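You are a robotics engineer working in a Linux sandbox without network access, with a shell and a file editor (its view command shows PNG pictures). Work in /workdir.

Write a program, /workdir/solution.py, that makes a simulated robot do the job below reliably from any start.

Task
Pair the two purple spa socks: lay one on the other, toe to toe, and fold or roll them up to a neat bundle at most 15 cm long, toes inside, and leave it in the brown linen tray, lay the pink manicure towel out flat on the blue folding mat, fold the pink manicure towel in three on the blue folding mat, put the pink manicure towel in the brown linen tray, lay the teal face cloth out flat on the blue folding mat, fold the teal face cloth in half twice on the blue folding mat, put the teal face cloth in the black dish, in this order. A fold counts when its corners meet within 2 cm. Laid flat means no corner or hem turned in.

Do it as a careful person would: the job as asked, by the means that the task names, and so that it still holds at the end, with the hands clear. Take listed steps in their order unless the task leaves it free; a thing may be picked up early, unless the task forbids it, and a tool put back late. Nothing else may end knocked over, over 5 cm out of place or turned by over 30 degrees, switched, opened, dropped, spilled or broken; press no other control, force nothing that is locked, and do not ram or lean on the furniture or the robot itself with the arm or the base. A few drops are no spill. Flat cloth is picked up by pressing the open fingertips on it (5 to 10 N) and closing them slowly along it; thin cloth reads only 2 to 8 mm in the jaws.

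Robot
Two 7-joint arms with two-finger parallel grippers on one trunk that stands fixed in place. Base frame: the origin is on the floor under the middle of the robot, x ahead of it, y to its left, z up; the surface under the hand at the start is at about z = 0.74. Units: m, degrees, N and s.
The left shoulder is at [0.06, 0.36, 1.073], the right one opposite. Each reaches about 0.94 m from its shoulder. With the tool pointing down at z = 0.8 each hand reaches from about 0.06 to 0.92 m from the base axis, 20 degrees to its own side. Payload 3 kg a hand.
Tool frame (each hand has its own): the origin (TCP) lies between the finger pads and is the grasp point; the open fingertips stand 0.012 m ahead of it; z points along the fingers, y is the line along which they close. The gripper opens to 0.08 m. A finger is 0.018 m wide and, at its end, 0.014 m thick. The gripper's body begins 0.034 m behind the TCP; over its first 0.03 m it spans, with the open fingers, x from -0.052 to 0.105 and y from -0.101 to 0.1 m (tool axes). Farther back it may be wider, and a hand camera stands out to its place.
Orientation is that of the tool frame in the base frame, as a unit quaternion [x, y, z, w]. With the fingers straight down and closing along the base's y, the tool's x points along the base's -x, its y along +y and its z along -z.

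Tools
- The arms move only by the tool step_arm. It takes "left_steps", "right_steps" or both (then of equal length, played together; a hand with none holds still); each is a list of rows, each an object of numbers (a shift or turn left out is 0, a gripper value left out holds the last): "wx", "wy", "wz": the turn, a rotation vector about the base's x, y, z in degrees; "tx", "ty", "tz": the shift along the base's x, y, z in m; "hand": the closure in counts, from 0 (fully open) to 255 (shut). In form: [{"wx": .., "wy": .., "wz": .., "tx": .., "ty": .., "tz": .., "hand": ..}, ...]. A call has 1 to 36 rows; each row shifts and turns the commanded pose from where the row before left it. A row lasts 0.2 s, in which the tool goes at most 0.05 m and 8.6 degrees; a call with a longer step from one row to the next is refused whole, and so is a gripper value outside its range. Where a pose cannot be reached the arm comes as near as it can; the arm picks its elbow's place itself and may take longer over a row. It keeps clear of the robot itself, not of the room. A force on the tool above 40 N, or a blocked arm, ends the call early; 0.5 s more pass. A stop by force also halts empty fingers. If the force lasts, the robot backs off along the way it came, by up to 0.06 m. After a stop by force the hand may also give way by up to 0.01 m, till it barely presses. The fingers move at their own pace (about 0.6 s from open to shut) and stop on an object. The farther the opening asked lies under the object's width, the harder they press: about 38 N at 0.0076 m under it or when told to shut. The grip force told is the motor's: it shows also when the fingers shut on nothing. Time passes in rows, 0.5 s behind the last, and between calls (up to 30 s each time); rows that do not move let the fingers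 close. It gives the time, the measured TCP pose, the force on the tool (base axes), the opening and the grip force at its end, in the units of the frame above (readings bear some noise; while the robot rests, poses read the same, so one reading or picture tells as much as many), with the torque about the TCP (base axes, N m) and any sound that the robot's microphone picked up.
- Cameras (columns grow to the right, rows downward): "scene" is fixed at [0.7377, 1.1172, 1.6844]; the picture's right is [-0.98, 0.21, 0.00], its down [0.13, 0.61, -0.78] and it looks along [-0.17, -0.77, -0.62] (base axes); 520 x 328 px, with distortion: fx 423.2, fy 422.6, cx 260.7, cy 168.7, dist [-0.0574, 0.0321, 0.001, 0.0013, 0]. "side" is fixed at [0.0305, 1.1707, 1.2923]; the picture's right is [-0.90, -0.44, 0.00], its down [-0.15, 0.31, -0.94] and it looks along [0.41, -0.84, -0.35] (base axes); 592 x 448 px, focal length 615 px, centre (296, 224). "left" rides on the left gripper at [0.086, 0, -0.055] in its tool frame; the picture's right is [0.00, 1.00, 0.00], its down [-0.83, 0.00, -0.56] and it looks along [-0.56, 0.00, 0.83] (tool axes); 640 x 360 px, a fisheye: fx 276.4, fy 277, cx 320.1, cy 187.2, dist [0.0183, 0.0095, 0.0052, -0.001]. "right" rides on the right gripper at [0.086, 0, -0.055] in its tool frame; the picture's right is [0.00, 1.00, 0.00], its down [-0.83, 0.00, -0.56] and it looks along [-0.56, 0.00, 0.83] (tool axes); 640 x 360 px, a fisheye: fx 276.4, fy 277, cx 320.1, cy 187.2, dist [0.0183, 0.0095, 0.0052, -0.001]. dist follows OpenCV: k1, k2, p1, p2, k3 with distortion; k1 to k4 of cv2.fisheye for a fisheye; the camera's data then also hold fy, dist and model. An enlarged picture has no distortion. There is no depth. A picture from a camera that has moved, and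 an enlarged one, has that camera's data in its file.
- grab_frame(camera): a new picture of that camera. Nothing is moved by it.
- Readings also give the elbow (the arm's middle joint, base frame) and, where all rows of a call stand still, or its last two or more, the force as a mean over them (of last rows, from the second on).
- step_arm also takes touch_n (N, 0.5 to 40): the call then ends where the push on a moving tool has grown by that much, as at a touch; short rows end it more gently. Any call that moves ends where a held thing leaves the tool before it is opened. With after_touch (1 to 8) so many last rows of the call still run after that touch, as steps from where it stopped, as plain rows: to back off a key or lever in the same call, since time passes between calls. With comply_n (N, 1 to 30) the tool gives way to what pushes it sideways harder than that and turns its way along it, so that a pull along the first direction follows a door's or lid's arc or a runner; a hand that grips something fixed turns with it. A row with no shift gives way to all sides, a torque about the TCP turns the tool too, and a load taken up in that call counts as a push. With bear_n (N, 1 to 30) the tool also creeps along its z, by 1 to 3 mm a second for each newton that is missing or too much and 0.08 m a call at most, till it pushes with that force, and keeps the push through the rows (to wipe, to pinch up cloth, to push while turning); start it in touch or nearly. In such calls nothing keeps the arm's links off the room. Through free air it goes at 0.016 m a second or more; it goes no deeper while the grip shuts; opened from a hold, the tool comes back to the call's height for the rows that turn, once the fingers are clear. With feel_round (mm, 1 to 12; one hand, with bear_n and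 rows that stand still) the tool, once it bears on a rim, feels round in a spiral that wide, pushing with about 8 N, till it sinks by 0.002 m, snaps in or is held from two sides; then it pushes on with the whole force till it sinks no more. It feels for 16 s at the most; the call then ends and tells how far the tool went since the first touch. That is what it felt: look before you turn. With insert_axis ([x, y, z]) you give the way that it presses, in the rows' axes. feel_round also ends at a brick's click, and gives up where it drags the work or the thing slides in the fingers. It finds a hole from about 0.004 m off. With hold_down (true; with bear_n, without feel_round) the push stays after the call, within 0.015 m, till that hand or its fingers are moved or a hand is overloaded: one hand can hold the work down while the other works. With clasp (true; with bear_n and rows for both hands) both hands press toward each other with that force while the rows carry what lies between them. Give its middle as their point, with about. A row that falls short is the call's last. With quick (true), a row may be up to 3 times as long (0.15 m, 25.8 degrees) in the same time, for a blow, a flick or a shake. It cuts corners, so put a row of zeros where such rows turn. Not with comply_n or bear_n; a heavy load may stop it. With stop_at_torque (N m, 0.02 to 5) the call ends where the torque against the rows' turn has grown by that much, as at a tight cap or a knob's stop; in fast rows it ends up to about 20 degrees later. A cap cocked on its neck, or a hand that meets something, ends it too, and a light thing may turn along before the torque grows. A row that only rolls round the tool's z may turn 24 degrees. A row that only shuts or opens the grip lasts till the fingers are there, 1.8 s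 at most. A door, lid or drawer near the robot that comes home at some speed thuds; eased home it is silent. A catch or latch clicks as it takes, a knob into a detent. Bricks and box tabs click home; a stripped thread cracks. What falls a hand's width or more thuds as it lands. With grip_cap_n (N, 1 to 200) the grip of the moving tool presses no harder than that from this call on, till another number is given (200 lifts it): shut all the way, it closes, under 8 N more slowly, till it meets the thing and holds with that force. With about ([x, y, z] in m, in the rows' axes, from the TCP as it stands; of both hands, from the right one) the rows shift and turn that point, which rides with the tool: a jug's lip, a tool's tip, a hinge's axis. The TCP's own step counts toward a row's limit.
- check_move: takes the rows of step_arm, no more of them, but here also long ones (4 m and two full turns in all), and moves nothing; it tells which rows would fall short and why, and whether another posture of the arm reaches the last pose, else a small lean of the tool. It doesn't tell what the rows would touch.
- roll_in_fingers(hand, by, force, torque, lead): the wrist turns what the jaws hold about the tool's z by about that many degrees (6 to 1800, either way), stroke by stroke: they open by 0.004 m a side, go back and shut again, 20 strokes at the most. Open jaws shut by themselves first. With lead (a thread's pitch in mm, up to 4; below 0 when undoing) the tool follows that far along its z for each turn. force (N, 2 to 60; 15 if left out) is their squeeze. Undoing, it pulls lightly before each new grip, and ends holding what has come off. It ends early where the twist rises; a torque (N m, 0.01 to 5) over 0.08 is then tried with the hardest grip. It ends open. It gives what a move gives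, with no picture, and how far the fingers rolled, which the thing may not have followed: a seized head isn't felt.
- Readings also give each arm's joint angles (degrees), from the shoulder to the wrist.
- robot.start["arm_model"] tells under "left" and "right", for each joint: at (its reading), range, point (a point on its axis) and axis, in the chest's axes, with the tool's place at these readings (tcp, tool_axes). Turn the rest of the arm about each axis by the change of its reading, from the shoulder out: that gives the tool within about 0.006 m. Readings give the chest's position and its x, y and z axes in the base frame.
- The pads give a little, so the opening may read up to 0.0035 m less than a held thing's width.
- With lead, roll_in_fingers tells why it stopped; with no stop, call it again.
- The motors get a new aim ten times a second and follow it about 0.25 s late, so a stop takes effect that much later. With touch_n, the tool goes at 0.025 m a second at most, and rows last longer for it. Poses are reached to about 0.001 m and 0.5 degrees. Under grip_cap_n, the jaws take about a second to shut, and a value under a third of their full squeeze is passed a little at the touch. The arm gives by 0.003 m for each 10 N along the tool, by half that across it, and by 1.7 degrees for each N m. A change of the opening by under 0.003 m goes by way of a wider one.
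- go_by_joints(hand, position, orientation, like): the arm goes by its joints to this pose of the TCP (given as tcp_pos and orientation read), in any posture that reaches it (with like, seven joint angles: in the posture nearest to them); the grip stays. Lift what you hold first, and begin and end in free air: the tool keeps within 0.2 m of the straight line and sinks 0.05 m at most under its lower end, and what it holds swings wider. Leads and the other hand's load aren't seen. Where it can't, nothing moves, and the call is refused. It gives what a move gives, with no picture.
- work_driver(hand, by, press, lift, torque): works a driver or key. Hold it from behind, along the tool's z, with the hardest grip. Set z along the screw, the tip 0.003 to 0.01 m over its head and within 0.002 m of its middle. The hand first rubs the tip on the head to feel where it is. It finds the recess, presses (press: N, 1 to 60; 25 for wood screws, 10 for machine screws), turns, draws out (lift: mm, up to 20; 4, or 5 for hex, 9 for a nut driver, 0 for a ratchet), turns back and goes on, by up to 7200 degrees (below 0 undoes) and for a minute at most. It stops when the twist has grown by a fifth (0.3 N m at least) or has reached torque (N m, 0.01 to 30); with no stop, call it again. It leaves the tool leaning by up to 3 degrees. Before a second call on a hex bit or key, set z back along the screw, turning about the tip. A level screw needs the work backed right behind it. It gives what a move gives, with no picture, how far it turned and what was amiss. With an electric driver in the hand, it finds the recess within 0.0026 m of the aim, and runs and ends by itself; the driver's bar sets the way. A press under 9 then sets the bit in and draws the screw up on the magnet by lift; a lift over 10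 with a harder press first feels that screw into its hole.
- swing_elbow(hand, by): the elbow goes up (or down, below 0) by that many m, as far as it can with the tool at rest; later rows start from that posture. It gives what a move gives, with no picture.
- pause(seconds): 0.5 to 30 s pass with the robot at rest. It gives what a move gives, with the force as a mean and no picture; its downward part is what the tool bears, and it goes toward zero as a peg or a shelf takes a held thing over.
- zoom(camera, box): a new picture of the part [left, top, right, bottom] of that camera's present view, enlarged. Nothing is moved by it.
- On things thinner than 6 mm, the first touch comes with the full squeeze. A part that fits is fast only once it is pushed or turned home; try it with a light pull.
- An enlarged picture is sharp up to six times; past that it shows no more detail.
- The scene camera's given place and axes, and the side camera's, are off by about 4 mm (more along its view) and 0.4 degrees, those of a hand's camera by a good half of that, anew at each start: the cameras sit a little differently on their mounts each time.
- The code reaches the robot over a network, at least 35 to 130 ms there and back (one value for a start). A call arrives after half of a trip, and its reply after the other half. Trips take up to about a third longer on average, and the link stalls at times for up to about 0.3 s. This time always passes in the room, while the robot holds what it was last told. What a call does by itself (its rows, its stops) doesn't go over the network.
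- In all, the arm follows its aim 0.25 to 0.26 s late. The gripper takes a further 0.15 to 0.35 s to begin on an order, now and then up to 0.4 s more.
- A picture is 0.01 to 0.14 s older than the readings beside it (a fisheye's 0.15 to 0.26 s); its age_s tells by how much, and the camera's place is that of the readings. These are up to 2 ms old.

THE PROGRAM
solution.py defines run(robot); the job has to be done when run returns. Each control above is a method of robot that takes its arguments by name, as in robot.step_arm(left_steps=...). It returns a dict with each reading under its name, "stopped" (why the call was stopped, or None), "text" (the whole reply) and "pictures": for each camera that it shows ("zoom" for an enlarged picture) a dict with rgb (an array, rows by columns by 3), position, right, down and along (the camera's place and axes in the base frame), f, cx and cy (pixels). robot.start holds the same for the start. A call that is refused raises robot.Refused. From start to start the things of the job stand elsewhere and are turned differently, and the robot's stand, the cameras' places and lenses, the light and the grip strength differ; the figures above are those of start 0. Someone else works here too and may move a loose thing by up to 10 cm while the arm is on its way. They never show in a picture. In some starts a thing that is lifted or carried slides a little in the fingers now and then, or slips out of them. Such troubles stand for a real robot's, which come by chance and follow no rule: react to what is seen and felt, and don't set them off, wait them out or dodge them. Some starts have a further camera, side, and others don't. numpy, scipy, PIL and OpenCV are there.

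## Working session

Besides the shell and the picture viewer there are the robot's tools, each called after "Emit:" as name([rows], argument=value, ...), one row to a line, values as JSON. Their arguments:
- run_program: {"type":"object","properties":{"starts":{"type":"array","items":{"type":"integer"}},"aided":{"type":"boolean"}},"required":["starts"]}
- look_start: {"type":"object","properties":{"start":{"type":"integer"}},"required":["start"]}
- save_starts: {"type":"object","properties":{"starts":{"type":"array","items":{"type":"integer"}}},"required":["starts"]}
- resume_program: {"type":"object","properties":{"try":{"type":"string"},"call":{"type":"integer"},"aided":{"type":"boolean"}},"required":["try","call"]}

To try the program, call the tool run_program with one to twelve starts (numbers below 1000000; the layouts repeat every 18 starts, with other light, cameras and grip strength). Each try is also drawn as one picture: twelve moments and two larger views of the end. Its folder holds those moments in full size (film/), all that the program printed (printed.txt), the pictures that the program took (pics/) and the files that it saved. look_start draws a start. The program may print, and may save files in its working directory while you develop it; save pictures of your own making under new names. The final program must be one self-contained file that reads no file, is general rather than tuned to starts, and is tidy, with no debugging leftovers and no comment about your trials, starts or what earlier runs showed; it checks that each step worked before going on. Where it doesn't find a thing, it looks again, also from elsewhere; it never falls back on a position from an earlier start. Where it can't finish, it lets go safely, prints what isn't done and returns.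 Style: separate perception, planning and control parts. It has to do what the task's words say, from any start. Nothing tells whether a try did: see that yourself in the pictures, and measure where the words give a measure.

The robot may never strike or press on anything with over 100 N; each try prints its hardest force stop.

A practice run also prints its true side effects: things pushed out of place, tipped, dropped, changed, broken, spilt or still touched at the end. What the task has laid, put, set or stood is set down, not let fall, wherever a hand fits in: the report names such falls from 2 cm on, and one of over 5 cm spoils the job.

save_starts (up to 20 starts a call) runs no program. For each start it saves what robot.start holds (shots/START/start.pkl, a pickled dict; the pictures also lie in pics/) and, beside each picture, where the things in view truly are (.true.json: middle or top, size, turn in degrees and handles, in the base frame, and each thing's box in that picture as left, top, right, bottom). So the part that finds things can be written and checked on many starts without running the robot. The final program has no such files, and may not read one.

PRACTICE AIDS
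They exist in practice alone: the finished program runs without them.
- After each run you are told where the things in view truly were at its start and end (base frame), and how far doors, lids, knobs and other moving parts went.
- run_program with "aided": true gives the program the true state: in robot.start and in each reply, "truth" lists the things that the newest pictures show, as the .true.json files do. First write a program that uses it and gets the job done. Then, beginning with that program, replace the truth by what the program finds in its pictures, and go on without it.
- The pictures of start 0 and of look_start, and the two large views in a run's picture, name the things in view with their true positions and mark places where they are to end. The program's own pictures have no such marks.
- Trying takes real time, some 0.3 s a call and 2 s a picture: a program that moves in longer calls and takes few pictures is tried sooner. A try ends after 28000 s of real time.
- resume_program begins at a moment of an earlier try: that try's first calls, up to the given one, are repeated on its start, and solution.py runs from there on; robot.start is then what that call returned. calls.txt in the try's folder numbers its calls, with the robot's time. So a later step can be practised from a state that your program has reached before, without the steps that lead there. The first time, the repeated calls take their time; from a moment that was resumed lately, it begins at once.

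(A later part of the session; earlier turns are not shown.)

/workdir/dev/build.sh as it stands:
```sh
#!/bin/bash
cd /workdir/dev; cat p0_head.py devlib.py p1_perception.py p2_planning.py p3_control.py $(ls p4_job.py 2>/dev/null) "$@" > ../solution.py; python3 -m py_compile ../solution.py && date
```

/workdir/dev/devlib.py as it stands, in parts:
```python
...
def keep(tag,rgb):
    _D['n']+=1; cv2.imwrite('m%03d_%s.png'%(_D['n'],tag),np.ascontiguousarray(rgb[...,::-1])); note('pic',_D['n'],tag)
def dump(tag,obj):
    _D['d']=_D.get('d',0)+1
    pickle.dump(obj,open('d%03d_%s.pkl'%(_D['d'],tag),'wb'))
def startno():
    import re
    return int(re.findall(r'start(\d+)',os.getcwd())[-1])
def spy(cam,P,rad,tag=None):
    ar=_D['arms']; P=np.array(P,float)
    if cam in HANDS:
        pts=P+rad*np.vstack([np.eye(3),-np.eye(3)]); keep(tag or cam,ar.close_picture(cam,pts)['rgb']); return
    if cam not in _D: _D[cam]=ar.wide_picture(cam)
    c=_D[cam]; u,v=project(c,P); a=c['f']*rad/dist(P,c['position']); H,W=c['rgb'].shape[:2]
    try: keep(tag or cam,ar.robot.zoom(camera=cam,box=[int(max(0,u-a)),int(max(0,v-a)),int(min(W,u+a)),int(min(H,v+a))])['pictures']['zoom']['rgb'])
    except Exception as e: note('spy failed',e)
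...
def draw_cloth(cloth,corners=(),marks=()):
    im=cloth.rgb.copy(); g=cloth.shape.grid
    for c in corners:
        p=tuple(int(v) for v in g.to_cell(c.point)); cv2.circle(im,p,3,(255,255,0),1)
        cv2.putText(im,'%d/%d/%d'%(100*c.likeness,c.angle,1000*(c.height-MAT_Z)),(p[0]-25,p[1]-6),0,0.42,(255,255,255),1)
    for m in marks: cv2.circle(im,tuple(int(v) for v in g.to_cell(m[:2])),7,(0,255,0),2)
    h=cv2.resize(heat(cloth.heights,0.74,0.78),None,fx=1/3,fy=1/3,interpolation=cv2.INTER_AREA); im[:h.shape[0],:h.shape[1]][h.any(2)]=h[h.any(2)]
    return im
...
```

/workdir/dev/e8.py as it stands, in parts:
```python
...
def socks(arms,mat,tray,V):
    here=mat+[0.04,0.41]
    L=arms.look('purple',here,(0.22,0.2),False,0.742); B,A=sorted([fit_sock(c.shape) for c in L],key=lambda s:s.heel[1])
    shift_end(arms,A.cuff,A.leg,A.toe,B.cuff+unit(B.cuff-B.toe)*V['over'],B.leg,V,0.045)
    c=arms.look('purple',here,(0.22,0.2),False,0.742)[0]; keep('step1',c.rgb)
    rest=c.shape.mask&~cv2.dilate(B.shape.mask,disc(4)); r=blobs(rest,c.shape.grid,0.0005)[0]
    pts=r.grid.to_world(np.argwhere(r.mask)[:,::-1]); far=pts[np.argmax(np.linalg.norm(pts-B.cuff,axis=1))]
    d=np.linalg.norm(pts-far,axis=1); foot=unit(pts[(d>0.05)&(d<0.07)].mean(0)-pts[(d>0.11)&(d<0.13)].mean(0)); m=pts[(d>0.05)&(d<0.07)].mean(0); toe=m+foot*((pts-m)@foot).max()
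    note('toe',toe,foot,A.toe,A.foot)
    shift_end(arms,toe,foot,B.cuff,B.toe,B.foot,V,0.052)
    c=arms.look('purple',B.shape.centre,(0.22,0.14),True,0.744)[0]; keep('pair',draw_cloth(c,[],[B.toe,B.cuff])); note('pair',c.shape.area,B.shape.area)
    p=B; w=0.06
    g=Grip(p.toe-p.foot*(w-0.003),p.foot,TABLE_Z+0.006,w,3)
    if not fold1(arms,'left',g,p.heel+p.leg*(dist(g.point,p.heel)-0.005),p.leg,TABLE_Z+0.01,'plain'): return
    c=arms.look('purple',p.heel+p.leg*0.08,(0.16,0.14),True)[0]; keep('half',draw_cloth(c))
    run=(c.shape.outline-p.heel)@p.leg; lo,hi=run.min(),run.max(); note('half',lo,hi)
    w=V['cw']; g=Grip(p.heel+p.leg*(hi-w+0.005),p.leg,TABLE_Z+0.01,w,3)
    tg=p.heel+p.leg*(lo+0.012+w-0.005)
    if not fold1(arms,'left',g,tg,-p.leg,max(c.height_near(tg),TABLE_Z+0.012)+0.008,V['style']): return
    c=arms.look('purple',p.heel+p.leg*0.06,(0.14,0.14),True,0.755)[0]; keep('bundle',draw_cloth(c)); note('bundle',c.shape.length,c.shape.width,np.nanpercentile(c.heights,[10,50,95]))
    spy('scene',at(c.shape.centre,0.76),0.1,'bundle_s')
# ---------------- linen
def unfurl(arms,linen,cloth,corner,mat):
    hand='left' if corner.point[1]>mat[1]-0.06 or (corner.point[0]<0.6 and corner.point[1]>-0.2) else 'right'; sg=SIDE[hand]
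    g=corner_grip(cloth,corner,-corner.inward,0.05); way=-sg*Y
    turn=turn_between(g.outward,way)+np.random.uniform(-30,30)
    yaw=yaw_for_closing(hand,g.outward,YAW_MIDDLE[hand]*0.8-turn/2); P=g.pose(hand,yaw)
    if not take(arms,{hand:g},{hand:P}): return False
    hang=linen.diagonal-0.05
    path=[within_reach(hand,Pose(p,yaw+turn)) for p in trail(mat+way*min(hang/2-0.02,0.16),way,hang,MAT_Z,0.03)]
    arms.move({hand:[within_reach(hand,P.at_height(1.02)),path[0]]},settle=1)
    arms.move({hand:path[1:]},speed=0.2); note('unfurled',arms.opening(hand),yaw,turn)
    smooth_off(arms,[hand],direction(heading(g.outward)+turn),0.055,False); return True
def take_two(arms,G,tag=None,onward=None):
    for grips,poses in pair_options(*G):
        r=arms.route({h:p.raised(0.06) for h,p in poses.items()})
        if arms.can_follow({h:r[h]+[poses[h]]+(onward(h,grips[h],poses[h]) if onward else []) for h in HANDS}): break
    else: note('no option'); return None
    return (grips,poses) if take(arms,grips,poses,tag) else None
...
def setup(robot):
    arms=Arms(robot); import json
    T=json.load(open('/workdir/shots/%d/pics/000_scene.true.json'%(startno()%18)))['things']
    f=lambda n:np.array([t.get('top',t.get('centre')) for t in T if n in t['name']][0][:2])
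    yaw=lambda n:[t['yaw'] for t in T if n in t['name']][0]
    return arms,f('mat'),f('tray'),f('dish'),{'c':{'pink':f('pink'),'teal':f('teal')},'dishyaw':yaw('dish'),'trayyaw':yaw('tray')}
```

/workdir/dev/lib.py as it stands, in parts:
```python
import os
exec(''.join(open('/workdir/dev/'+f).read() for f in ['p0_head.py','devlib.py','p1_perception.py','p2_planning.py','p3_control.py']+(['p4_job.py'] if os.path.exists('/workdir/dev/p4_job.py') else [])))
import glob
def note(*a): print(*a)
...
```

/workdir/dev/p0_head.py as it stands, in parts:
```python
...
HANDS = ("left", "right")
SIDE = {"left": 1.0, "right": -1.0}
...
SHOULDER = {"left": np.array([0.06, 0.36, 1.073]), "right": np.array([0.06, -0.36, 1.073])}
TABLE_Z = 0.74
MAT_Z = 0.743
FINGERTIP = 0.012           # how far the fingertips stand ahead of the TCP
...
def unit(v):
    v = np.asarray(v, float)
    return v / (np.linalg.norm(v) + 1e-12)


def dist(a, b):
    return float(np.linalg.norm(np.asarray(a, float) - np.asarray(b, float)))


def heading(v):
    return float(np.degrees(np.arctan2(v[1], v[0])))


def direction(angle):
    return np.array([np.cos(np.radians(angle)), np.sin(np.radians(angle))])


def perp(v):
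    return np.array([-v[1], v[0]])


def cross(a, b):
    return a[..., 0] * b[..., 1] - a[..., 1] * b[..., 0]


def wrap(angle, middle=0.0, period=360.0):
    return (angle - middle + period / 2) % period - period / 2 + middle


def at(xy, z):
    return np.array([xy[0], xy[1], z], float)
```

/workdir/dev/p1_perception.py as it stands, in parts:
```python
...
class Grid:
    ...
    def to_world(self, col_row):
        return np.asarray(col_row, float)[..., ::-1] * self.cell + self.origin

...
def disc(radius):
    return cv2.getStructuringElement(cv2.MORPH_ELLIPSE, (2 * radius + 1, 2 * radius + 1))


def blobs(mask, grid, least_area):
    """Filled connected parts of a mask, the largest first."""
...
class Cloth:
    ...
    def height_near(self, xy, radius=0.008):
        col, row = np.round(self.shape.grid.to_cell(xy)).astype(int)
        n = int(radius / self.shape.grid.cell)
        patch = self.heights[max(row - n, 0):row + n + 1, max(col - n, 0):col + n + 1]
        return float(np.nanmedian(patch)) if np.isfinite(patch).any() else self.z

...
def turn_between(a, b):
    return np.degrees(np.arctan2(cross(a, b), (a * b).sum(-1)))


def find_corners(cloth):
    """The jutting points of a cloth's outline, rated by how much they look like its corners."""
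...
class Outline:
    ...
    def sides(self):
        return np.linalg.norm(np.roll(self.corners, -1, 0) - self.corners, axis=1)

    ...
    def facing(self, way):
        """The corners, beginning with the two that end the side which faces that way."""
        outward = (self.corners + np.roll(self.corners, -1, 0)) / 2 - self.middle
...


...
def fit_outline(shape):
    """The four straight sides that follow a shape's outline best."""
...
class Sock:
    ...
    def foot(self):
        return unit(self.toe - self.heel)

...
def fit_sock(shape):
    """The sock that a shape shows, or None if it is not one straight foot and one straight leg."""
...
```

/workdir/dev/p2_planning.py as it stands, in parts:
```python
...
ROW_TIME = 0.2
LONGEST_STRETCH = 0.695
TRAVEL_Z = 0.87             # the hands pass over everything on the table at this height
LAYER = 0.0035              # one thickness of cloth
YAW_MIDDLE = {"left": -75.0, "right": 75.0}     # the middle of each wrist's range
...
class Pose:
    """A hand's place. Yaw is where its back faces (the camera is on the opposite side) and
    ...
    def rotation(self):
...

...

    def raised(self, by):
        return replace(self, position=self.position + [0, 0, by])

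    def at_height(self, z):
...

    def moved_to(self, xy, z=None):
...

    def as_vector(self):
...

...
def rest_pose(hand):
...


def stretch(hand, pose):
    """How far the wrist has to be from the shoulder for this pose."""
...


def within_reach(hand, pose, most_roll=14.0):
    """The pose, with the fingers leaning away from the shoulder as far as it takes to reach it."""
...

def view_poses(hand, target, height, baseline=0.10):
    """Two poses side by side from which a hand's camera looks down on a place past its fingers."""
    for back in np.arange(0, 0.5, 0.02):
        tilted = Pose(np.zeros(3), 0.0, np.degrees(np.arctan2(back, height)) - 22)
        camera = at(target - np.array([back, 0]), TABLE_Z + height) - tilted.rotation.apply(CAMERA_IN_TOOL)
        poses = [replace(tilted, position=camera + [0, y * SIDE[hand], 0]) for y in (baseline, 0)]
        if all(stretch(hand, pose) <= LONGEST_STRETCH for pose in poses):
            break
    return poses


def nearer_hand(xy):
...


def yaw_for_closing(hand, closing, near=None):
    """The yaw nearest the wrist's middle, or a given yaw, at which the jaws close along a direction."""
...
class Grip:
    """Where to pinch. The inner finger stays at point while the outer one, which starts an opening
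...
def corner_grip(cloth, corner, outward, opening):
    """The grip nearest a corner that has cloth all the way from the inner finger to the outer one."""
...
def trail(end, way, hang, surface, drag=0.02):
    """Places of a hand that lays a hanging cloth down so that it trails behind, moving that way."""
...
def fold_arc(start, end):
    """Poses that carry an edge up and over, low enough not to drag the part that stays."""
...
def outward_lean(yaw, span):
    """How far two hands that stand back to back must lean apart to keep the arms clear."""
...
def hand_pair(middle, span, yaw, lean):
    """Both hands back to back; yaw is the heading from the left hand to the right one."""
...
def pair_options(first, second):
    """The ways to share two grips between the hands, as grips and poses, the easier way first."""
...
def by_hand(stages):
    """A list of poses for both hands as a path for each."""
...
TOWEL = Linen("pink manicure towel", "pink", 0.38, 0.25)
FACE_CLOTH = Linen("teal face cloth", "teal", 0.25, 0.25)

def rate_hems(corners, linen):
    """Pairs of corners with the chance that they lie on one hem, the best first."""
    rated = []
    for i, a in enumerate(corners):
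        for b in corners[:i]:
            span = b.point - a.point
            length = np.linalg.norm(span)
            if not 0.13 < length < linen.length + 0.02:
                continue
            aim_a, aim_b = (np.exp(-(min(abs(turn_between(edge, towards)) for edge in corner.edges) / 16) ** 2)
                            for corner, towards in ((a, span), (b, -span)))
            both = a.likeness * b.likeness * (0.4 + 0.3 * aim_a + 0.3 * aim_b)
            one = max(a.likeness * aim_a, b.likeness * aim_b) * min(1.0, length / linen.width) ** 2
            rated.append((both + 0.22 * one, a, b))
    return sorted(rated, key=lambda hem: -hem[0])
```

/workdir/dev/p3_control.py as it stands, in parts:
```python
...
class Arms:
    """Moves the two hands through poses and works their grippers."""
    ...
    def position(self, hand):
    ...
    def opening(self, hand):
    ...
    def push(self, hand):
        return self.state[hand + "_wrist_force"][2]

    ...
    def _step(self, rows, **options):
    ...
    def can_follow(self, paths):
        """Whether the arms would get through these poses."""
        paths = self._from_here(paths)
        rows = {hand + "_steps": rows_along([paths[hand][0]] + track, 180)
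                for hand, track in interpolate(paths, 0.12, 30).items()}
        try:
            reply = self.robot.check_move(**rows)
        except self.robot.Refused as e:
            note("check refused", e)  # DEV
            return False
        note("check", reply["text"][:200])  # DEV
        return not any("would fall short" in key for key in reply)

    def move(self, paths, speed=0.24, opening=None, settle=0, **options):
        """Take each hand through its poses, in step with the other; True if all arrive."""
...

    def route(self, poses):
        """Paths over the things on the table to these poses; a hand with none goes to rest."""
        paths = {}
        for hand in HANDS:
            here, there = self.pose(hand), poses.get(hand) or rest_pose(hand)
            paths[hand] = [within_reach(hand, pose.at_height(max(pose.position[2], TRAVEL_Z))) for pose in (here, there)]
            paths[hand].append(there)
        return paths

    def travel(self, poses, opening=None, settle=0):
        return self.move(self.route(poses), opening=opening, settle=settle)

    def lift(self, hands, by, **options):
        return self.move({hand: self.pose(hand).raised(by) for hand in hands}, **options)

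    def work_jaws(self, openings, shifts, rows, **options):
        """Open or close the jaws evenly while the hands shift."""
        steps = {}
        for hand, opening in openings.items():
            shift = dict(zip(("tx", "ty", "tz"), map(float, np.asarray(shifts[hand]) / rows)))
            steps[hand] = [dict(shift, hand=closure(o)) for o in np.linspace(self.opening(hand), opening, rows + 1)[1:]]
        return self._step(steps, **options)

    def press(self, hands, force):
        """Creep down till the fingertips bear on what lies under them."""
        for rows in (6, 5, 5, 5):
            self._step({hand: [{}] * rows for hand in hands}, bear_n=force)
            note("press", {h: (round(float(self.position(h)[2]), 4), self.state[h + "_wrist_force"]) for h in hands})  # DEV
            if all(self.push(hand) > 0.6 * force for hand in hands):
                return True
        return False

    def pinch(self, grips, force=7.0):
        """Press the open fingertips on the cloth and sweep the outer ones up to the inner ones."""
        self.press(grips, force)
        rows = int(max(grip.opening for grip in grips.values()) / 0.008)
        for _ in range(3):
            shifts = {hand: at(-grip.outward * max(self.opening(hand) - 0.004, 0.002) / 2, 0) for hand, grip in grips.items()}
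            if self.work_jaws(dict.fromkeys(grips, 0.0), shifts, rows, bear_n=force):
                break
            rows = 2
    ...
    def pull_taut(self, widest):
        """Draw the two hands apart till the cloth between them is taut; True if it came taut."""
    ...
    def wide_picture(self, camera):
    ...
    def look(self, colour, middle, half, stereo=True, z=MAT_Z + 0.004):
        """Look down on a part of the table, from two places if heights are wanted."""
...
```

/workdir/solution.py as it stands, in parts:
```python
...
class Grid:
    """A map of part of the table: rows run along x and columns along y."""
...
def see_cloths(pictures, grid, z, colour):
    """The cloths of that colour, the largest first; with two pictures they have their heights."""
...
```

```bash
cd /workdir/dev && python3 - <<'E'
import re
p=open('p2_planning.py').read()
p=p.replace("LONGEST_STRETCH = 0.695\n","LONGEST_STRETCH = 0.695\nSHORTEST_STRETCH = 0.235\n")
p=p.replace('''def view_poses(''','''def airborne(hand, pose):
    """The pose within reach, and moved out from the shoulder if the elbow cannot bend enough for it."""
    away = at(unit((pose.position - SHOULDER[hand])[:2]), 0)
    while stretch(hand, pose) < SHORTEST_STRETCH:
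        pose = pose.shifted(0.005 * away)
    return within_reach(hand, pose)


def view_poses(''')
p=p.replace('''    def raised(self, by):
        return replace(self, position=self.position + [0, 0, by])
''','''    def shifted(self, by):
        return replace(self, position=self.position + by)

    def raised(self, by):
        return self.shifted([0, 0, by])
''')
i=p.index('def rate_hems')
p=p[:i]+'''def rate_hems(shape, corners, linen):
    """Pairs of corners with the chance that they lie on one hem, the best first."""
    cells = shape.grid.to_world(np.argwhere(shape.mask)[::50, ::-1])
    rated = []
    for i, a in enumerate(corners):
        for b in corners[:i]:
            span = b.point - a.point
            length = np.linalg.norm(span)
            if not 0.115 < length < linen.length + 0.02:
                continue
            aim_a, aim_b = (np.exp(-(min(abs(turn_between(edge, towards)) for edge in corner.edges) / 16) ** 2)
                            for corner, towards in ((a, span), (b, -span)))
            both = a.likeness * b.likeness * (0.4 + 0.3 * aim_a + 0.3 * aim_b)
            one = max(a.likeness * aim_a, b.likeness * aim_b) * min(1.0, length / linen.width) ** 2
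            straight = aim_a * aim_b * min(1.0, length / linen.width) ** 2
            one_sided = np.clip(abs(np.mean(cross(span, cells - a.on_map) > 0) - 0.5) / 0.3 - 0.5, 0.05, 1)
            rated.append(((both + 0.22 * one + 0.03 * straight) * one_sided, a, b))
    return sorted(rated, key=lambda hem: -hem[0])


'''
open('p2_planning.py','w').write(p)
p=open('p3_control.py').read()
i,j=p.index('    def route('),p.index('    def work_jaws')
p=p[:i]+'''    def route(self, poses):
        """Paths over the things on the table to these poses; a hand with none goes to rest."""
        crowded = dist(self.position("left")[:2], self.position("right")[:2]) < 0.38
        paths = {}
        for hand in HANDS:
            here, there = self.pose(hand), poses.get(hand) or rest_pose(hand)
            stops = [pose.at_height(max(pose.position[2], TRAVEL_Z)) for pose in (here, there)]
            if crowded:
                stops.insert(1, stops[0].shifted([0, 0.13 * SIDE[hand], 0.03]))
            paths[hand] = [airborne(hand, pose) for pose in stops] + [there]
        return paths

    def travel(self, poses, opening=None, settle=0):
        """Go to these poses with empty hands; if the arms get stuck, try again from rest."""
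        if self.move(self.route(poses), opening=opening, settle=settle):
            return True
        self.withdraw()
        return self.move(self.route(poses), opening=opening, settle=settle)

    def withdraw(self):
        """Bring the hands to rest one at a time, by the joints where the straight way is barred."""
        for hand in HANDS + HANDS:
            rest = rest_pose(hand)
            if dist(self.position(hand), rest.position) < 0.01:
                continue
            path = {hand: self.route({})[hand]}
            if self.can_follow(path) and self.move(path):
                continue
            self.lift([hand], max(TRAVEL_Z - self.position(hand)[2], 0.01))
            try:
                self.state.update(self.robot.go_by_joints(hand=hand, position=rest.position.tolist(),
                                                          orientation=rest.rotation.as_quat().tolist()))
                note("by joints", hand, self.state[hand + "_joint angles"])  # DEV
            except self.robot.Refused as e:
                note("joints refused", hand, str(e)[:200])  # DEV
                continue

    def lift(self, hands, by, **options):
        return self.move({hand: airborne(hand, self.pose(hand).raised(by)) for hand in hands}, **options)

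'''+p[j:]
p=p.replace('''note("check", reply["text"][:200])  # DEV''','''if "every row" not in reply["text"]: note("check", reply["text"][:200])  # DEV''')
p=p.replace('''            note("press", {h: (round(float(self.position(h)[2]), 4), self.state[h + "_wrist_force"]) for h in hands})  # DEV\n''','')
open('p3_control.py','w').write(p)
E
cat > e9.py <<'E'
X,Y=np.array([1.,0]),np.array([0.,1])
def hover(poses): return {h:airborne(h,p.raised(0.06)) for h,p in poses.items()}
def take(arms,grips,poses,tag=None,force=7.0):
    hands=list(poses); op={h:g.opening for h,g in grips.items()}
    if not arms.travel(hover(poses),opening=op): return False
    if not arms.move(poses): return False
    if arms.pinch(grips,force): return True
    let_go(arms,hands); return False
def let_go(arms,hands,w=0.04):
    arms.work_jaws(dict.fromkeys(hands,w),dict.fromkeys(hands,[0,0,0.004]),2); arms.lift(hands,0.06)
def smooth_off(arms,hands,way,w,press=True):
    if press: arms._step({h:[{}]*3 for h in hands},bear_n=3.0)
    arms.work_jaws(dict.fromkeys(hands,w),dict.fromkeys(hands,at(way*(w/2-0.003),0)),4)
    arms.lift(hands,0.06)
def air_off(arms,hands,way,w=0.06,go=0.045):
    arms.work_jaws(dict.fromkeys(hands,w),dict.fromkeys(hands,at(way*go,0)),5)
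    arms.move({h:[arms.pose(h).shifted(at(way*0.004,0.002))] for h in hands},settle=1); arms.lift(hands,0.05)
def flip_off(arms,hands,way,w,style):
    if style=='plain': arms.work_jaws(dict.fromkeys(hands,w),dict.fromkeys(hands,[0,0,0.003]),3); arms.lift(hands,0.06)
    else:
        arms.work_jaws(dict.fromkeys(hands,0.05),dict.fromkeys(hands,at(way*0.015,0.003)),3)
        arms.move({h:[arms.pose(h).shifted(at(way*d,z)) for d,z in ((0.008,0.012),(0.045,0.018),(0.05,0.07))] for h in hands},speed=0.1)
# ---------------- socks
def shift_end(arms,tip,out,other,tip2,out2,h,over,w):
    hand='left'; s0=w-0.005
    g=Grip(tip-out*s0,out,TABLE_Z+0.003,w,3); yaw=yaw_for_closing(hand,out); P=g.pose(hand,yaw)
    if not take(arms,{hand:g},{hand:P},'sock'): return False
    S=arms.pose(hand); E=Pose(at(tip2-out2*s0,TABLE_Z+FINGERTIP+0.011),yaw+turn_between(out,out2)); L=dist(g.point,other)
    r=min(0.99,(L-h+0.025)/L)
    def way(P,k,z,s,o=0):
        q=S.towards(E,s).moved_to(other+(P.position[:2]-other)*k-Y*o,TABLE_Z+FINGERTIP+z)
        return airborne(hand,q) if z>0.05 else q
    if over: path=[way(S,r,h,0.3),way(E,r,h,1,over*0.8),way(E,0.84,0.08,1,over),way(E,0.96,0.035,1,over*0.35),E]
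    else: path=[way(S,r,h,0),way(E,r,h,1),E]
    arms.move({hand:path},speed=0.16)
    smooth_off(arms,[hand],out2,w+0.005); return True
def fold1(arms,hand,g,target,out2,top,style,tag='fold'):
    yaw=yaw_for_closing(hand,g.outward); P=g.pose(hand,yaw)
    if not take(arms,{hand:g},{hand:P},tag): return False
    now=arms.pose(hand)
    E=Pose(at(target,top+FINGERTIP+0.004),yaw+turn_between(g.outward,-out2),0,0)
    arms.move({hand:fold_arc(now,E)},speed=0.14); note('folded',arms.opening(hand),arms.push(hand))
    flip_off(arms,[hand],out2,0.05,style); return True
def two_hand_sock(arms,A,B,V):
    w=0.05; s0=w-0.005
    G={'right':Grip(A.toe-A.foot*s0,A.foot,TABLE_Z+0.003,w,3),'left':Grip(A.cuff-A.leg*s0,A.leg,TABLE_Z+0.003,w,3)}
    P={'right':G['right'].pose('right',yaw_for_closing('right',A.foot,70),15),'left':G['left'].pose('left',yaw_for_closing('left',A.leg,-60))}
    note('two',{h:(p.as_vector(),stretch(h,p)) for h,p in P.items()})
    r=arms.route(hover(P))
    if not arms.can_follow({h:r[h]+[P[h]] for h in HANDS}): return False
    if not take(arms,G,P): return False
    S={h:arms.pose(h) for h in HANDS}; d=at(B.heel-A.heel,0); o=V['over']; z=V['h']
    def st(dy,dz,inn): return {h:S[h].shifted(d*(dy is not None)+[inn*(1 if h=='right' else -1),-(dy or 0),dz]) for h in HANDS}
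    stages=[st(None,z,0.004),st(o,z,0.004),st(o*0.6,0.05,0.002),st(o*0.2,0.022,0),st(0,0.009,0)]
    note('follow',arms.can_follow(by_hand(stages)))
    arms.move(by_hand(stages[:2]),speed=0.16,settle=2); spy('scene',(arms.position('left')+arms.position('right'))/2,0.25,'hang')
    arms.move(by_hand(stages[2:]),speed=0.12)
    arms._step({h:[{}]*3 for h in HANDS},bear_n=3.0)
    arms.work_jaws(dict.fromkeys(HANDS,w+0.005),{h:at(G[h].outward*w/2,0) for h in HANDS},4); arms.lift(HANDS,0.06); return True
def socks(arms,mat,tray,V):
    here=mat+[0.04,0.41]
    def see(tag,stereo=False):
        c=arms.look('purple',here,(0.22,0.2),stereo,0.742)[0]; keep(tag,draw_cloth(c,[],[B.toe,B.cuff,B.heel])); note(tag,c.shape.area/B.shape.area); return c
    L=arms.look('purple',here,(0.22,0.2),False,0.742); B,A=sorted([fit_sock(c.shape) for c in L],key=lambda s:s.heel[1])
    if V['how']=='two' and two_hand_sock(arms,A,B,V): pass
    elif V['how']=='slide':
        P=Pose(at(A.heel,TABLE_Z+FINGERTIP+0.009),-90)
        arms.travel(hover({'left':P}),opening={'left':0.06}); arms.move({'left':P}); arms.press(['left'],3.0)
        arms.move({'left':arms.pose('left').shifted(at((B.heel-A.heel)*0.35,0))},speed=0.04,bear_n=3.0); arms.lift(['left'],0.06); see('step1')
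        P=P.shifted(at((B.heel-A.heel)*0.35,0))
        arms.travel(hover({'left':P}),opening={'left':0.06}); arms.move({'left':P}); arms.press(['left'],3.0)
        arms.move({'left':arms.pose('left').shifted(at((B.heel-A.heel)*0.65,0))},speed=0.04,bear_n=3.0); arms.lift(['left'],0.06)
    else:
        shift_end(arms,A.cuff,A.leg,A.toe,B.cuff,B.leg,V['h1'],V['o1'],0.045)
        c=see('step1')
        rest=c.shape.mask&~cv2.dilate(B.shape.mask,disc(4)); r=blobs(rest,c.shape.grid,0.0005)[0]
        pts=r.grid.to_world(np.argwhere(r.mask)[:,::-1]); far=pts[np.argmax(np.linalg.norm(pts-B.cuff,axis=1))]
        d=np.linalg.norm(pts-far,axis=1); foot=unit(pts[(d>0.04)&(d<0.06)].mean(0)-pts[(d>0.08)&(d<0.10)].mean(0)); m=pts[(d>0.04)&(d<0.06)].mean(0); toe=m+foot*((pts-m)@foot).max()
        note('toe',toe,foot,A.toe,A.foot)
        if not foot@A.foot>0.7: foot=A.foot
        shift_end(arms,toe,foot,B.cuff,B.toe,B.foot,V['h'],V['over'],0.052)
    c=see('pair',True)
    if c.shape.area>1.25*B.shape.area: return
    p=B; w=0.06
    g=Grip(p.toe-p.foot*(w-0.003),p.foot,TABLE_Z+0.006,w,3)
    if not fold1(arms,'left',g,p.heel+p.leg*(dist(g.point,p.heel)-0.03),p.leg,TABLE_Z+0.01,'sweep'): return
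    c=arms.look('purple',p.heel+p.leg*0.08,(0.16,0.14),True)[0]; keep('half',draw_cloth(c))
    run=(c.shape.outline-p.heel)@p.leg; lo,hi=run.min(),run.max(); note('half',lo,hi)
    w=0.06; g=Grip(p.heel+p.leg*(lo+w),-p.leg,TABLE_Z+0.015,w,3)
    tg=p.heel+p.leg*(hi-w+0.005)
    if not fold1(arms,'left',g,tg,p.leg,max(c.height_near(tg),TABLE_Z+0.012)+0.010,'sweep'): return
    c=arms.look('purple',p.heel+p.leg*0.12,(0.14,0.14),True,0.755)[0]; keep('bundle',draw_cloth(c)); note('bundle',c.shape.length,c.shape.width,np.nanpercentile(c.heights,[10,50,95]))
    spy('scene',at(c.shape.centre,0.76),0.1,'bundle_s')
# ---------------- linen
def unfurl(arms,linen,cloth,corner,mat):
    hand='left' if corner.point[1]>mat[1]-0.06 or (corner.point[0]<0.6 and corner.point[1]>-0.2) else 'right'; sg=SIDE[hand]
    g=corner_grip(cloth,corner,-corner.inward,0.06); g=replace(g,point=g.point+corner.inward*0.012); way=-sg*Y
    turn=turn_between(g.outward,way)+np.random.uniform(-30,30)
    yaw=yaw_for_closing(hand,g.outward,YAW_MIDDLE[hand]*0.8-turn/2); P=g.pose(hand,yaw)
    if not take(arms,{hand:g},{hand:P}): return False
    hang=linen.diagonal-0.06
    path=[within_reach(hand,Pose(p,yaw+turn)) for p in trail(mat+way*min(hang/2-0.02,0.16),way,hang,MAT_Z,0.03)]
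    arms.move({hand:[airborne(hand,P.at_height(1.02)),airborne(hand,path[0])]},settle=1)
    arms.move({hand:path[1:-1]+[path[-1].raised(0.015)]},speed=0.2); note('unfurled',arms.opening(hand),yaw,turn)
    air_off(arms,[hand],way); return True
def take_two(arms,G,tag=None,onward=None):
    for grips,poses in pair_options(*G):
        r=arms.route(hover(poses))
        if all(0.2<stretch(h,p)<0.70 for h,p in poses.items()) and arms.can_follow({h:r[h]+[poses[h]]+(onward(h,grips[h],poses[h]) if onward else []) for h in HANDS}): break
    else: note('no option'); return None
    return (grips,poses) if take(arms,grips,poses,tag) else None
def spread(arms,linen,cloth,a,b,mat,V,rel):
    u=unit(b.point-a.point); out=-perp(u)*np.sign(perp(u)@(cloth.shape.middle-a.point)); w=V['w']
    got=take_two(arms,[corner_grip(cloth,c,out,w) for c in (a,b)])
    if not got: return None
    grips,poses=got
    yaw0=poses['left'].yaw; span=arms.span(); lean=outward_lean(yaw0,span); cur=(poses['left'].position+poses['right'].position)[:2]/2
    side=np.sign(perp(direction(yaw0))@out)
    mid=at(cur+(mat+[0.03,0]-cur)*0.7,0.94)
    up=[{h:airborne(h,arms.pose(h).raised(0.06)) for h in HANDS},hand_pair(mid,span-0.004,yaw0+np.clip(-90-yaw0,-30,30),lean)]
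    ok=arms.move(by_hand(up))
    taut=arms.pull_taut(linen.length-0.005); span=arms.span(); note('taut',ok,taut,round(span,3))
    short=linen.length>linen.width and span<linen.width
    size=linen.length if short else linen.width; hang=size-w+0.008
    if linen.length==linen.width: yaws=sorted((-180,-90,0),key=lambda y:abs(y-yaw0)-100*(y==-90))
    elif short: yaws=sorted((-180,0),key=lambda y:abs(y-yaw0))+[-90]
    else: yaws=[-90]
    y1=wrap(heading(arms.position('right')-arms.position('left')),-90); m0=(arms.position('left')+arms.position('right'))/2
    for yaw in yaws:
        way=perp(direction(yaw))*side; T=trail(mat+way*(hang-size/2),way,hang,MAT_Z,0.03)
        if rel[0]=='air': T[-1]=T[-1]-at(way*0.015,0.009-rel[1]); T[-2]=T[-2]+at(-way*0.01,rel[1]*0.6)
        stages=[hand_pair(p,span-0.003,yaw,max(lean,outward_lean(yaw,span))) for p in T]
        if rel[0]=='air': stages[-1]={h:replace(p,roll=p.roll+rel[2]*np.sign(perp(direction(p.yaw))@way)) for h,p in stages[-1].items()}
        swing=[hand_pair(m0+(T[0]-m0)*s,span-0.006,y1+(yaw-y1)*s,max(lean,outward_lean(y1+(yaw-y1)*s,span))) for s in (0.2,0.4,0.6,0.8)]
        if arms.can_follow(by_hand(swing+stages+[{h:p.shifted(at(way*0.045,0)) for h,p in stages[-1].items()}])): break
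    arms.move(by_hand(swing+stages[:1]),settle=1)
    arms.move(by_hand(stages[1:]),speed=0.16); note('laid',rel,round(yaw0),yaw,way.round(),[(arms.opening(h),arms.push(h)) for h in HANDS])
    if rel[0]=='air': air_off(arms,HANDS,way)
    else: smooth_off(arms,HANDS,way,w+0.005)
    return way
def stroke(arms,o,way):
    a,b,c,d=o.facing(way); u=unit(b-a); inn=unit(d-a+c-b)
    G=[Grip(p+inn*0.05,-inn,MAT_Z+LAYER,0.02) for p in (a+u*0.03,b-u*0.03)]
    for grips,poses in pair_options(*G):
        r=arms.route(hover(poses))
        if arms.can_follow({h:r[h]+[poses[h],poses[h].shifted(at(-inn*0.04,0))] for h in HANDS}): break
    else: return
    arms.travel(hover(poses),opening=dict.fromkeys(HANDS,0.02)); arms.move(poses); arms.press(HANDS,3.0)
    arms.move({h:arms.pose(h).shifted(at(-inn*0.04,0)) for h in HANDS},speed=0.04,bear_n=3.0); note('stroked',[arms.state[h+'_wrist_force'] for h in HANDS]); arms.lift(HANDS,0.06)
def watch(arms,colour,c,half):
    for _ in range(3):
        L=arms.look(colour,c,half)
        if L and L[0].whole: return L[0]
        if L: c=L[0].shape.centre; note('cut off',c)
        half=(min(half[0]+0.03,0.23),half[1]+0.03)
    return L[0] if L else None
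RELS=[('press',),('air',0.018,0),('air',0.035,0),('air',0.028,18)]
def flatten(arms,linen,mat,V,rounds=13):
    c=V['c'][linen.colour]; half=(0.16,0.18); n=0; way=None; stroked=False; areas=[]
    for it in range(rounds+1):
        cl=watch(arms,linen.colour,c,half)
        C=find_corners(cl); o=fit_outline(cl.shape); top=np.nanpercentile(cl.heights,[50,95,99.5]); share=cl.shape.area/(linen.length*linen.width); areas.append(share)
        note('shape',o.sides.round(3),'stray %.4f area %.2f'%(o.stray,share),top.round(3))
        heap=cl.shape.centre[0]>mat[0]+0.17
        along=abs(cl.shape.axis[1])>0.95 or linen.length==linen.width
        flat=o.stray<0.008 and share>0.975 and along and top[2]<0.760
        if flat and (n>=3 or it>=9): keep('flat',draw_cloth(cl,C)); return cl,o
        if it==rounds: keep('end',draw_cloth(cl,C)); return (cl,o) if share>0.93 else (None,None)
        if not flat and share>0.88 and o.stray<0.03 and way is not None and not stroked:
            keep('stroke',draw_cloth(cl,C)); stroke(arms,o,-way); stroked=True; continue
        H=sorted(rate_hems(cl.shape,C,linen),key=lambda h:-h[0]*np.random.uniform(0.8,1.2)); way=None
        stuck=len(areas)>3 and share<0.8 and max(areas[-3:])<areas[-4]+0.03 and it%2
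        if H and H[0][0]>0.04 and not stuck and max(H[0][1].point[0],H[0][2].point[0])<0.76:
            keep('two%d'%(100*H[0][0]),draw_cloth(cl,C,[H[0][1].on_map,H[0][2].on_map])); n+=share>0.8; stroked=False
            way=spread(arms,linen,cl,H[0][1],H[0][2],mat,V,RELS[(V['k']+it)%4]); ok=way is not None
        else:
            k=max(C,key=lambda t:t.likeness+0.2*(t.angle<110)+0.2*np.random.rand()-4*max(0,t.point[0]-0.74))
            keep('one',draw_cloth(cl,C,[k.on_map])); ok=unfurl(arms,linen,cl,k,mat)
        if ok or not heap: c,half=mat,(0.2,0.27)
def fold_side(arms,cloth,o,way,reach,layers,V,two,w):
    a,b,c,d=o.facing(way); s0=w-0.005; u=unit(b-a)
    inn=unit(d-a+c-b); top=MAT_Z+layers*LAYER
    ends=[(a+u*0.016,d+u*0.016),(b-u*0.016,c-u*0.016)] if two else [((a+b)/2,(c+d)/2)]
    G=[Grip(p+inn*s0,-inn,top+0.008*(layers-1),w,3) for p,_ in ends]
    def target(g):
        p,q=min(ends,key=lambda e:dist(e[0],g.point)); t=p+unit(q-p)*(reach(dist(p,q))-s0)
        return at(t,max(cloth.height_near(t),top)+layers*LAYER+FINGERTIP+0.006)
    def onward(h,g,P): return [within_reach(h,q) for q in fold_arc(P,Pose(target(g),P.yaw,outward_lean(P.yaw if h=='left' else P.yaw-180,dist(a,b)-0.03) if two else 0))]
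    if two:
        got=take_two(arms,G,'fold',onward)
        if not got: return False
        grips,poses=got
    else:
        h=nearer_hand((a+b+c+d)/4); grips={h:G[0]}; poses={h:G[0].pose(h,yaw_for_closing(h,inn))}
        if not take(arms,grips,poses,'fold'): return False
    arms.move({h:onward(h,grips[h],arms.pose(h)) for h in grips},speed=0.12); note('folded',[(arms.opening(h),arms.push(h)) for h in grips])
    flip_off(arms,list(grips),inn,w,'sweep'); return True
def seen(arms,linen,c,half,tag):
    cl=watch(arms,linen.colour,c,half); o=fit_outline(cl.shape); keep(tag,draw_cloth(cl)); note(tag,o.facing(Y).ravel().round(3),o.sides.round(3),round(o.stray,4),np.nanpercentile(cl.heights,[5,50,95,99.5]).round(3)); return cl,o
def fold_linen(arms,linen,mat,cl,o,V):
    w=V['fw']; note('flat',o.facing(Y).ravel().round(3))
    if linen is TOWEL: steps=[(Y,lambda L:L*2/3-0.005,1,True,w),(-Y,lambda L:L-0.003,1,True,w)]
    else: steps=[(Y,lambda L:L,1,True,w),(X,lambda L:L+0.005,2,V['two'],w+0.005)]
    for way,reach,layers,two,w in steps:
        for _ in range(3):
            ok=fold_side(arms,cl,o,way,reach,layers,V,two,w)
            cl,o=seen(arms,linen,o.middle,(0.16,0.22 if linen is TOWEL else 0.16),'fold' if ok else 'missed')
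            if ok: break
            two=linen is TOWEL or layers==1
    return cl,o
def stow(arms,linen,cl,o,goal,gyaw,V):
    way=V['by']; hand='right'
    a,b,c,d=o.facing(way); inn=unit(d-a+c-b); size=(d-a+c-b)@inn/2; w=V['cw']; s0=w-0.006; hang=size-s0
    g=Grip((a+b)/2+inn*s0,-inn,MAT_Z+0.022,w,3)
    way2=direction(wrap(gyaw,V['to'],90)); turn=turn_between(-inn,way2)
    yaw=yaw_for_closing(hand,inn,50-turn/2); P=g.pose(hand,yaw)
    if not take(arms,{hand:g},{hand:P},'carry'): return
    S=arms.pose(hand); floor=0.744+0.012
    if V['lift']:
        end=goal+way2*(hang-size/2-0.012); z=MAT_Z+FINGERTIP+V['lift']; p=S.position[:2]+inn*V['lift']*0.35; tail=p+inn*0.14; path=[S.moved_to(p,z)]
        for q in np.linspace(p,end-way2*0.07,12)[1:]:
            tail=q+unit(tail-q)*0.14; path.append(Pose(at(q,z),yaw+turn_between(-inn,q-tail)))
        arms.move({hand:path[:7]},speed=0.1); spy('scene',arms.position(hand)-[0,-0.08,0.04],0.2,'carried'); note('carried',arms.opening(hand))
        arms.move({hand:path[7:]+[Pose(at(end,floor+FINGERTIP+0.022),yaw+turn)]},speed=0.1)
    else:
        T=[within_reach(hand,Pose(p,yaw+turn)) for p in trail(goal+way2*(hang-size/2-0.005),way2,hang,floor,0.0)]; T[-1]=T[-1].raised(0.012); T[-2]=T[-2].raised(0.005)
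        z=0.775+hang+0.055
        arms.move({hand:[S.moved_to(S.position[:2]+inn*hang*0.8,z),within_reach(hand,T[0].at_height(z))]},speed=0.15,settle=2)
        spy('scene',arms.position(hand)-[0,0,0.08],0.18,'carried'); dump('over',arms.wide_picture(hand)); note('carried',arms.opening(hand))
        arms.move({hand:T},speed=0.08)
    note('down',arms.push(hand))
    air_off(arms,[hand],way2,0.05,0.02)
    seen(arms,linen,goal,(0.17,0.17),'stowed'); spy('scene',at(goal,0.76),0.17,'stowed_s')
def setup(robot):
    arms=Arms(robot); import json
    T=json.load(open('/workdir/shots/%d/pics/000_scene.true.json'%(startno()%18)))['things']
    f=lambda n:np.array([t.get('top',t.get('centre')) for t in T if n in t['name']][0][:2])
    yaw=lambda n:[t['yaw'] for t in T if n in t['name']][0]
    return arms,f('mat'),f('tray'),f('dish'),{'c':{'pink':f('pink'),'teal':f('teal')},'dishyaw':yaw('dish'),'trayyaw':yaw('tray')}
E
cat > r9.py <<'E'
STARTS=[0,1,2,3,4,7,8,9,12,13,16,17]
def run(robot):
    arms,mat,tray,dish,V=setup(robot); s=STARTS.index(startno()); k=s//2; linen=(TOWEL,FACE_CLOTH)[s%2]
    try:
        V.update(k=k,w=(0.05,0.06)[k%2],fw=(0.05,0.055)[k//3],two=k%2==0,cw=0.06)
        if linen is TOWEL:
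            V.update(by=(-X,X,-X,X,-X,X)[k],lift=(0.07,0.07,0.12,0.12,0,0)[k]); V['to']=-90 if V['lift'] else heading(V['by'])
            goal=tray+(V['by']*0.06 if V['lift'] else Y*0.06)
        else: V.update(by=X if k<4 else -X,lift=0,to=0 if k<4 else 180); goal=dish
        note({k:v for k,v in V.items() if k!='c'})
        cl,o=flatten(arms,linen,mat,V)
        if cl is not None:
            cl,o=fold_linen(arms,linen,mat,cl,o,V)
            stow(arms,linen,cl,o,goal,V['trayyaw'] if linen is TOWEL else V['dishyaw'],V)
    except Exception: note(traceback.format_exc())
    try:
        S={0:('one',.15,.07,.15,.07),1:('one',.15,.12,.15,.12),2:('one',.22,.07,.22,.07),4:('one',.22,.12,.22,.12),7:('one',.035,0,.035,0),8:('one',.05,0,.22,.10),9:('slide',0,0,0,0),13:('one',.09,.08,.09,.08),
           3:('two',.18,.1,.13,.10),12:('two',.18,.1,.13,.06),17:('two',.18,.1,.10,.10),16:('two',.18,.1,.16,.10)}[startno()]
        V=dict(zip(('how','h1','o1','h','over'),S)); note('SOCKS',V)
        socks(arms,mat,tray,V)
    except Exception: note(traceback.format_exc())
E
./build.sh e9.py r9.py; cat lib.py | head -30
```

```text
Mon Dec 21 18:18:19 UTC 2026
import os
exec(''.join(open('/workdir/dev/'+f).read() for f in ['p0_head.py','devlib.py','p1_perception.py','p2_planning.py','p3_control.py']+(['p4_job.py'] if os.path.exists('/workdir/dev/p4_job.py') else [])))
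import glob
def note(*a): print(*a)
def show(ims,cols,name='a'):
    H=max(i.shape[0] for i in ims); W=max(i.shape[1] for i in ims)
    out=np.zeros((H*((len(ims)+cols-1)//cols),W*cols,3),np.uint8)
    for n,im in enumerate(ims): out[n//cols*H:n//cols*H+im.shape[0],n%cols*W:n%cols*W+im.shape[1]]=im
    cv2.imwrite('/workdir/v/%s.png'%name,out[...,::-1]); print(out.shape)
```

```bash
cd /workdir/dev && cat > mock.py <<'E'
"""Dry run of solution.py with a kinematic stand-in; looks replay stored pictures."""
import sys,os,pickle,glob,numpy as np,shutil
from scipy.spatial.transform import Rotation as R
class Fake:
    class Refused(Exception): pass
    def __init__(s,n):
        s.start=pickle.load(open('/workdir/shots/%d/start.pkl'%(n%18),'rb')); s.s={k:v for k,v in s.start.items() if k!='pictures'}; s.calls=0
    def step_arm(s,**k):
        s.calls+=1
        for h in ('left','right'):
            rows=k.get(h+'_steps') or []; assert len(rows)<=36
            for r in rows:
                t=np.array([r.get(a,0) for a in ('tx','ty','tz')]); w=np.array([r.get(a,0) for a in ('wx','wy','wz')])
                assert np.linalg.norm(t)<=0.0501 and np.linalg.norm(w)<=8.6,(t,w)
                s.s[h+'_tcp_pos']=list(s.s[h+'_tcp_pos']+t); s.s[h+'_orientation']=list((R.from_rotvec(w,degrees=True)*R.from_quat(s.s[h+'_orientation'])).as_quat())
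                if 'hand' in r: s.s[h+'_opening']=max(0.004,0.08*(1-r['hand']/255))
            if rows: s.s[h+'_wrist_force']=[0,0,k.get('bear_n',0)]; s.s[h+'_grip_force']=30; n=len(rows)
        s.s['clock']+=n*0.2+0.5
        return dict(s.s,stopped=None,text='',pictures={})
    def check_move(s,**k):
        assert all(len(v)<=36 for v in k.values()),[len(v) for v in k.values()]
        return {'text':'every row is in reach'}
    def grab_frame(s,camera): return {'pictures':{camera:s.start['pictures'][camera]}}
    def zoom(s,camera,box): return {'pictures':{'zoom':s.start['pictures'][camera]}}
n=int(sys.argv[1]); d='/tmp/mock_start%d'%n; shutil.rmtree(d,ignore_errors=True); os.makedirs(d); os.chdir(d)
sys.path.insert(0,'/workdir'); import solution as S
Q={}
for a in sys.argv[2:]:
    for f in sorted(glob.glob('/workdir/runs/%s/d*.pkl'%a)):
        c=f.rsplit('_',1)[1][:-4]
        if c in S.COLOURS: Q.setdefault(c,[]).append(f)
def look(self,colour,middle,half,stereo=True,z=0.747):
    self.travel({'left':S.view_poses('left',middle,0.4)[0]})
    f=Q[colour].pop(0) if len(Q[colour])>1 else Q[colour][0]
    p,m,h,z=pickle.load(open(f,'rb')); return S.see_cloths(p,S.Grid(m,np.array(h),0.001),z,colour)
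S.Arms.look=look
r=Fake(n); S.run(r); print(open('log.txt').read()); print('calls',r.calls)
E
for a in "0 010_start8 010_start0" "1 010_start11 010_start0" "3 010_start11 010_start0" "9 010_start11 010_start0" "16 010_start8 010_start0"; do python3 mock.py $a 2>&1 | grep -v "pic \|pinch\|shape\|taut" | cut -c1-150 | grep -i -A12 "traceback\|calls\|error"; done
```

```text
calls 152
calls 166
calls 158
calls 160
calls 144
```

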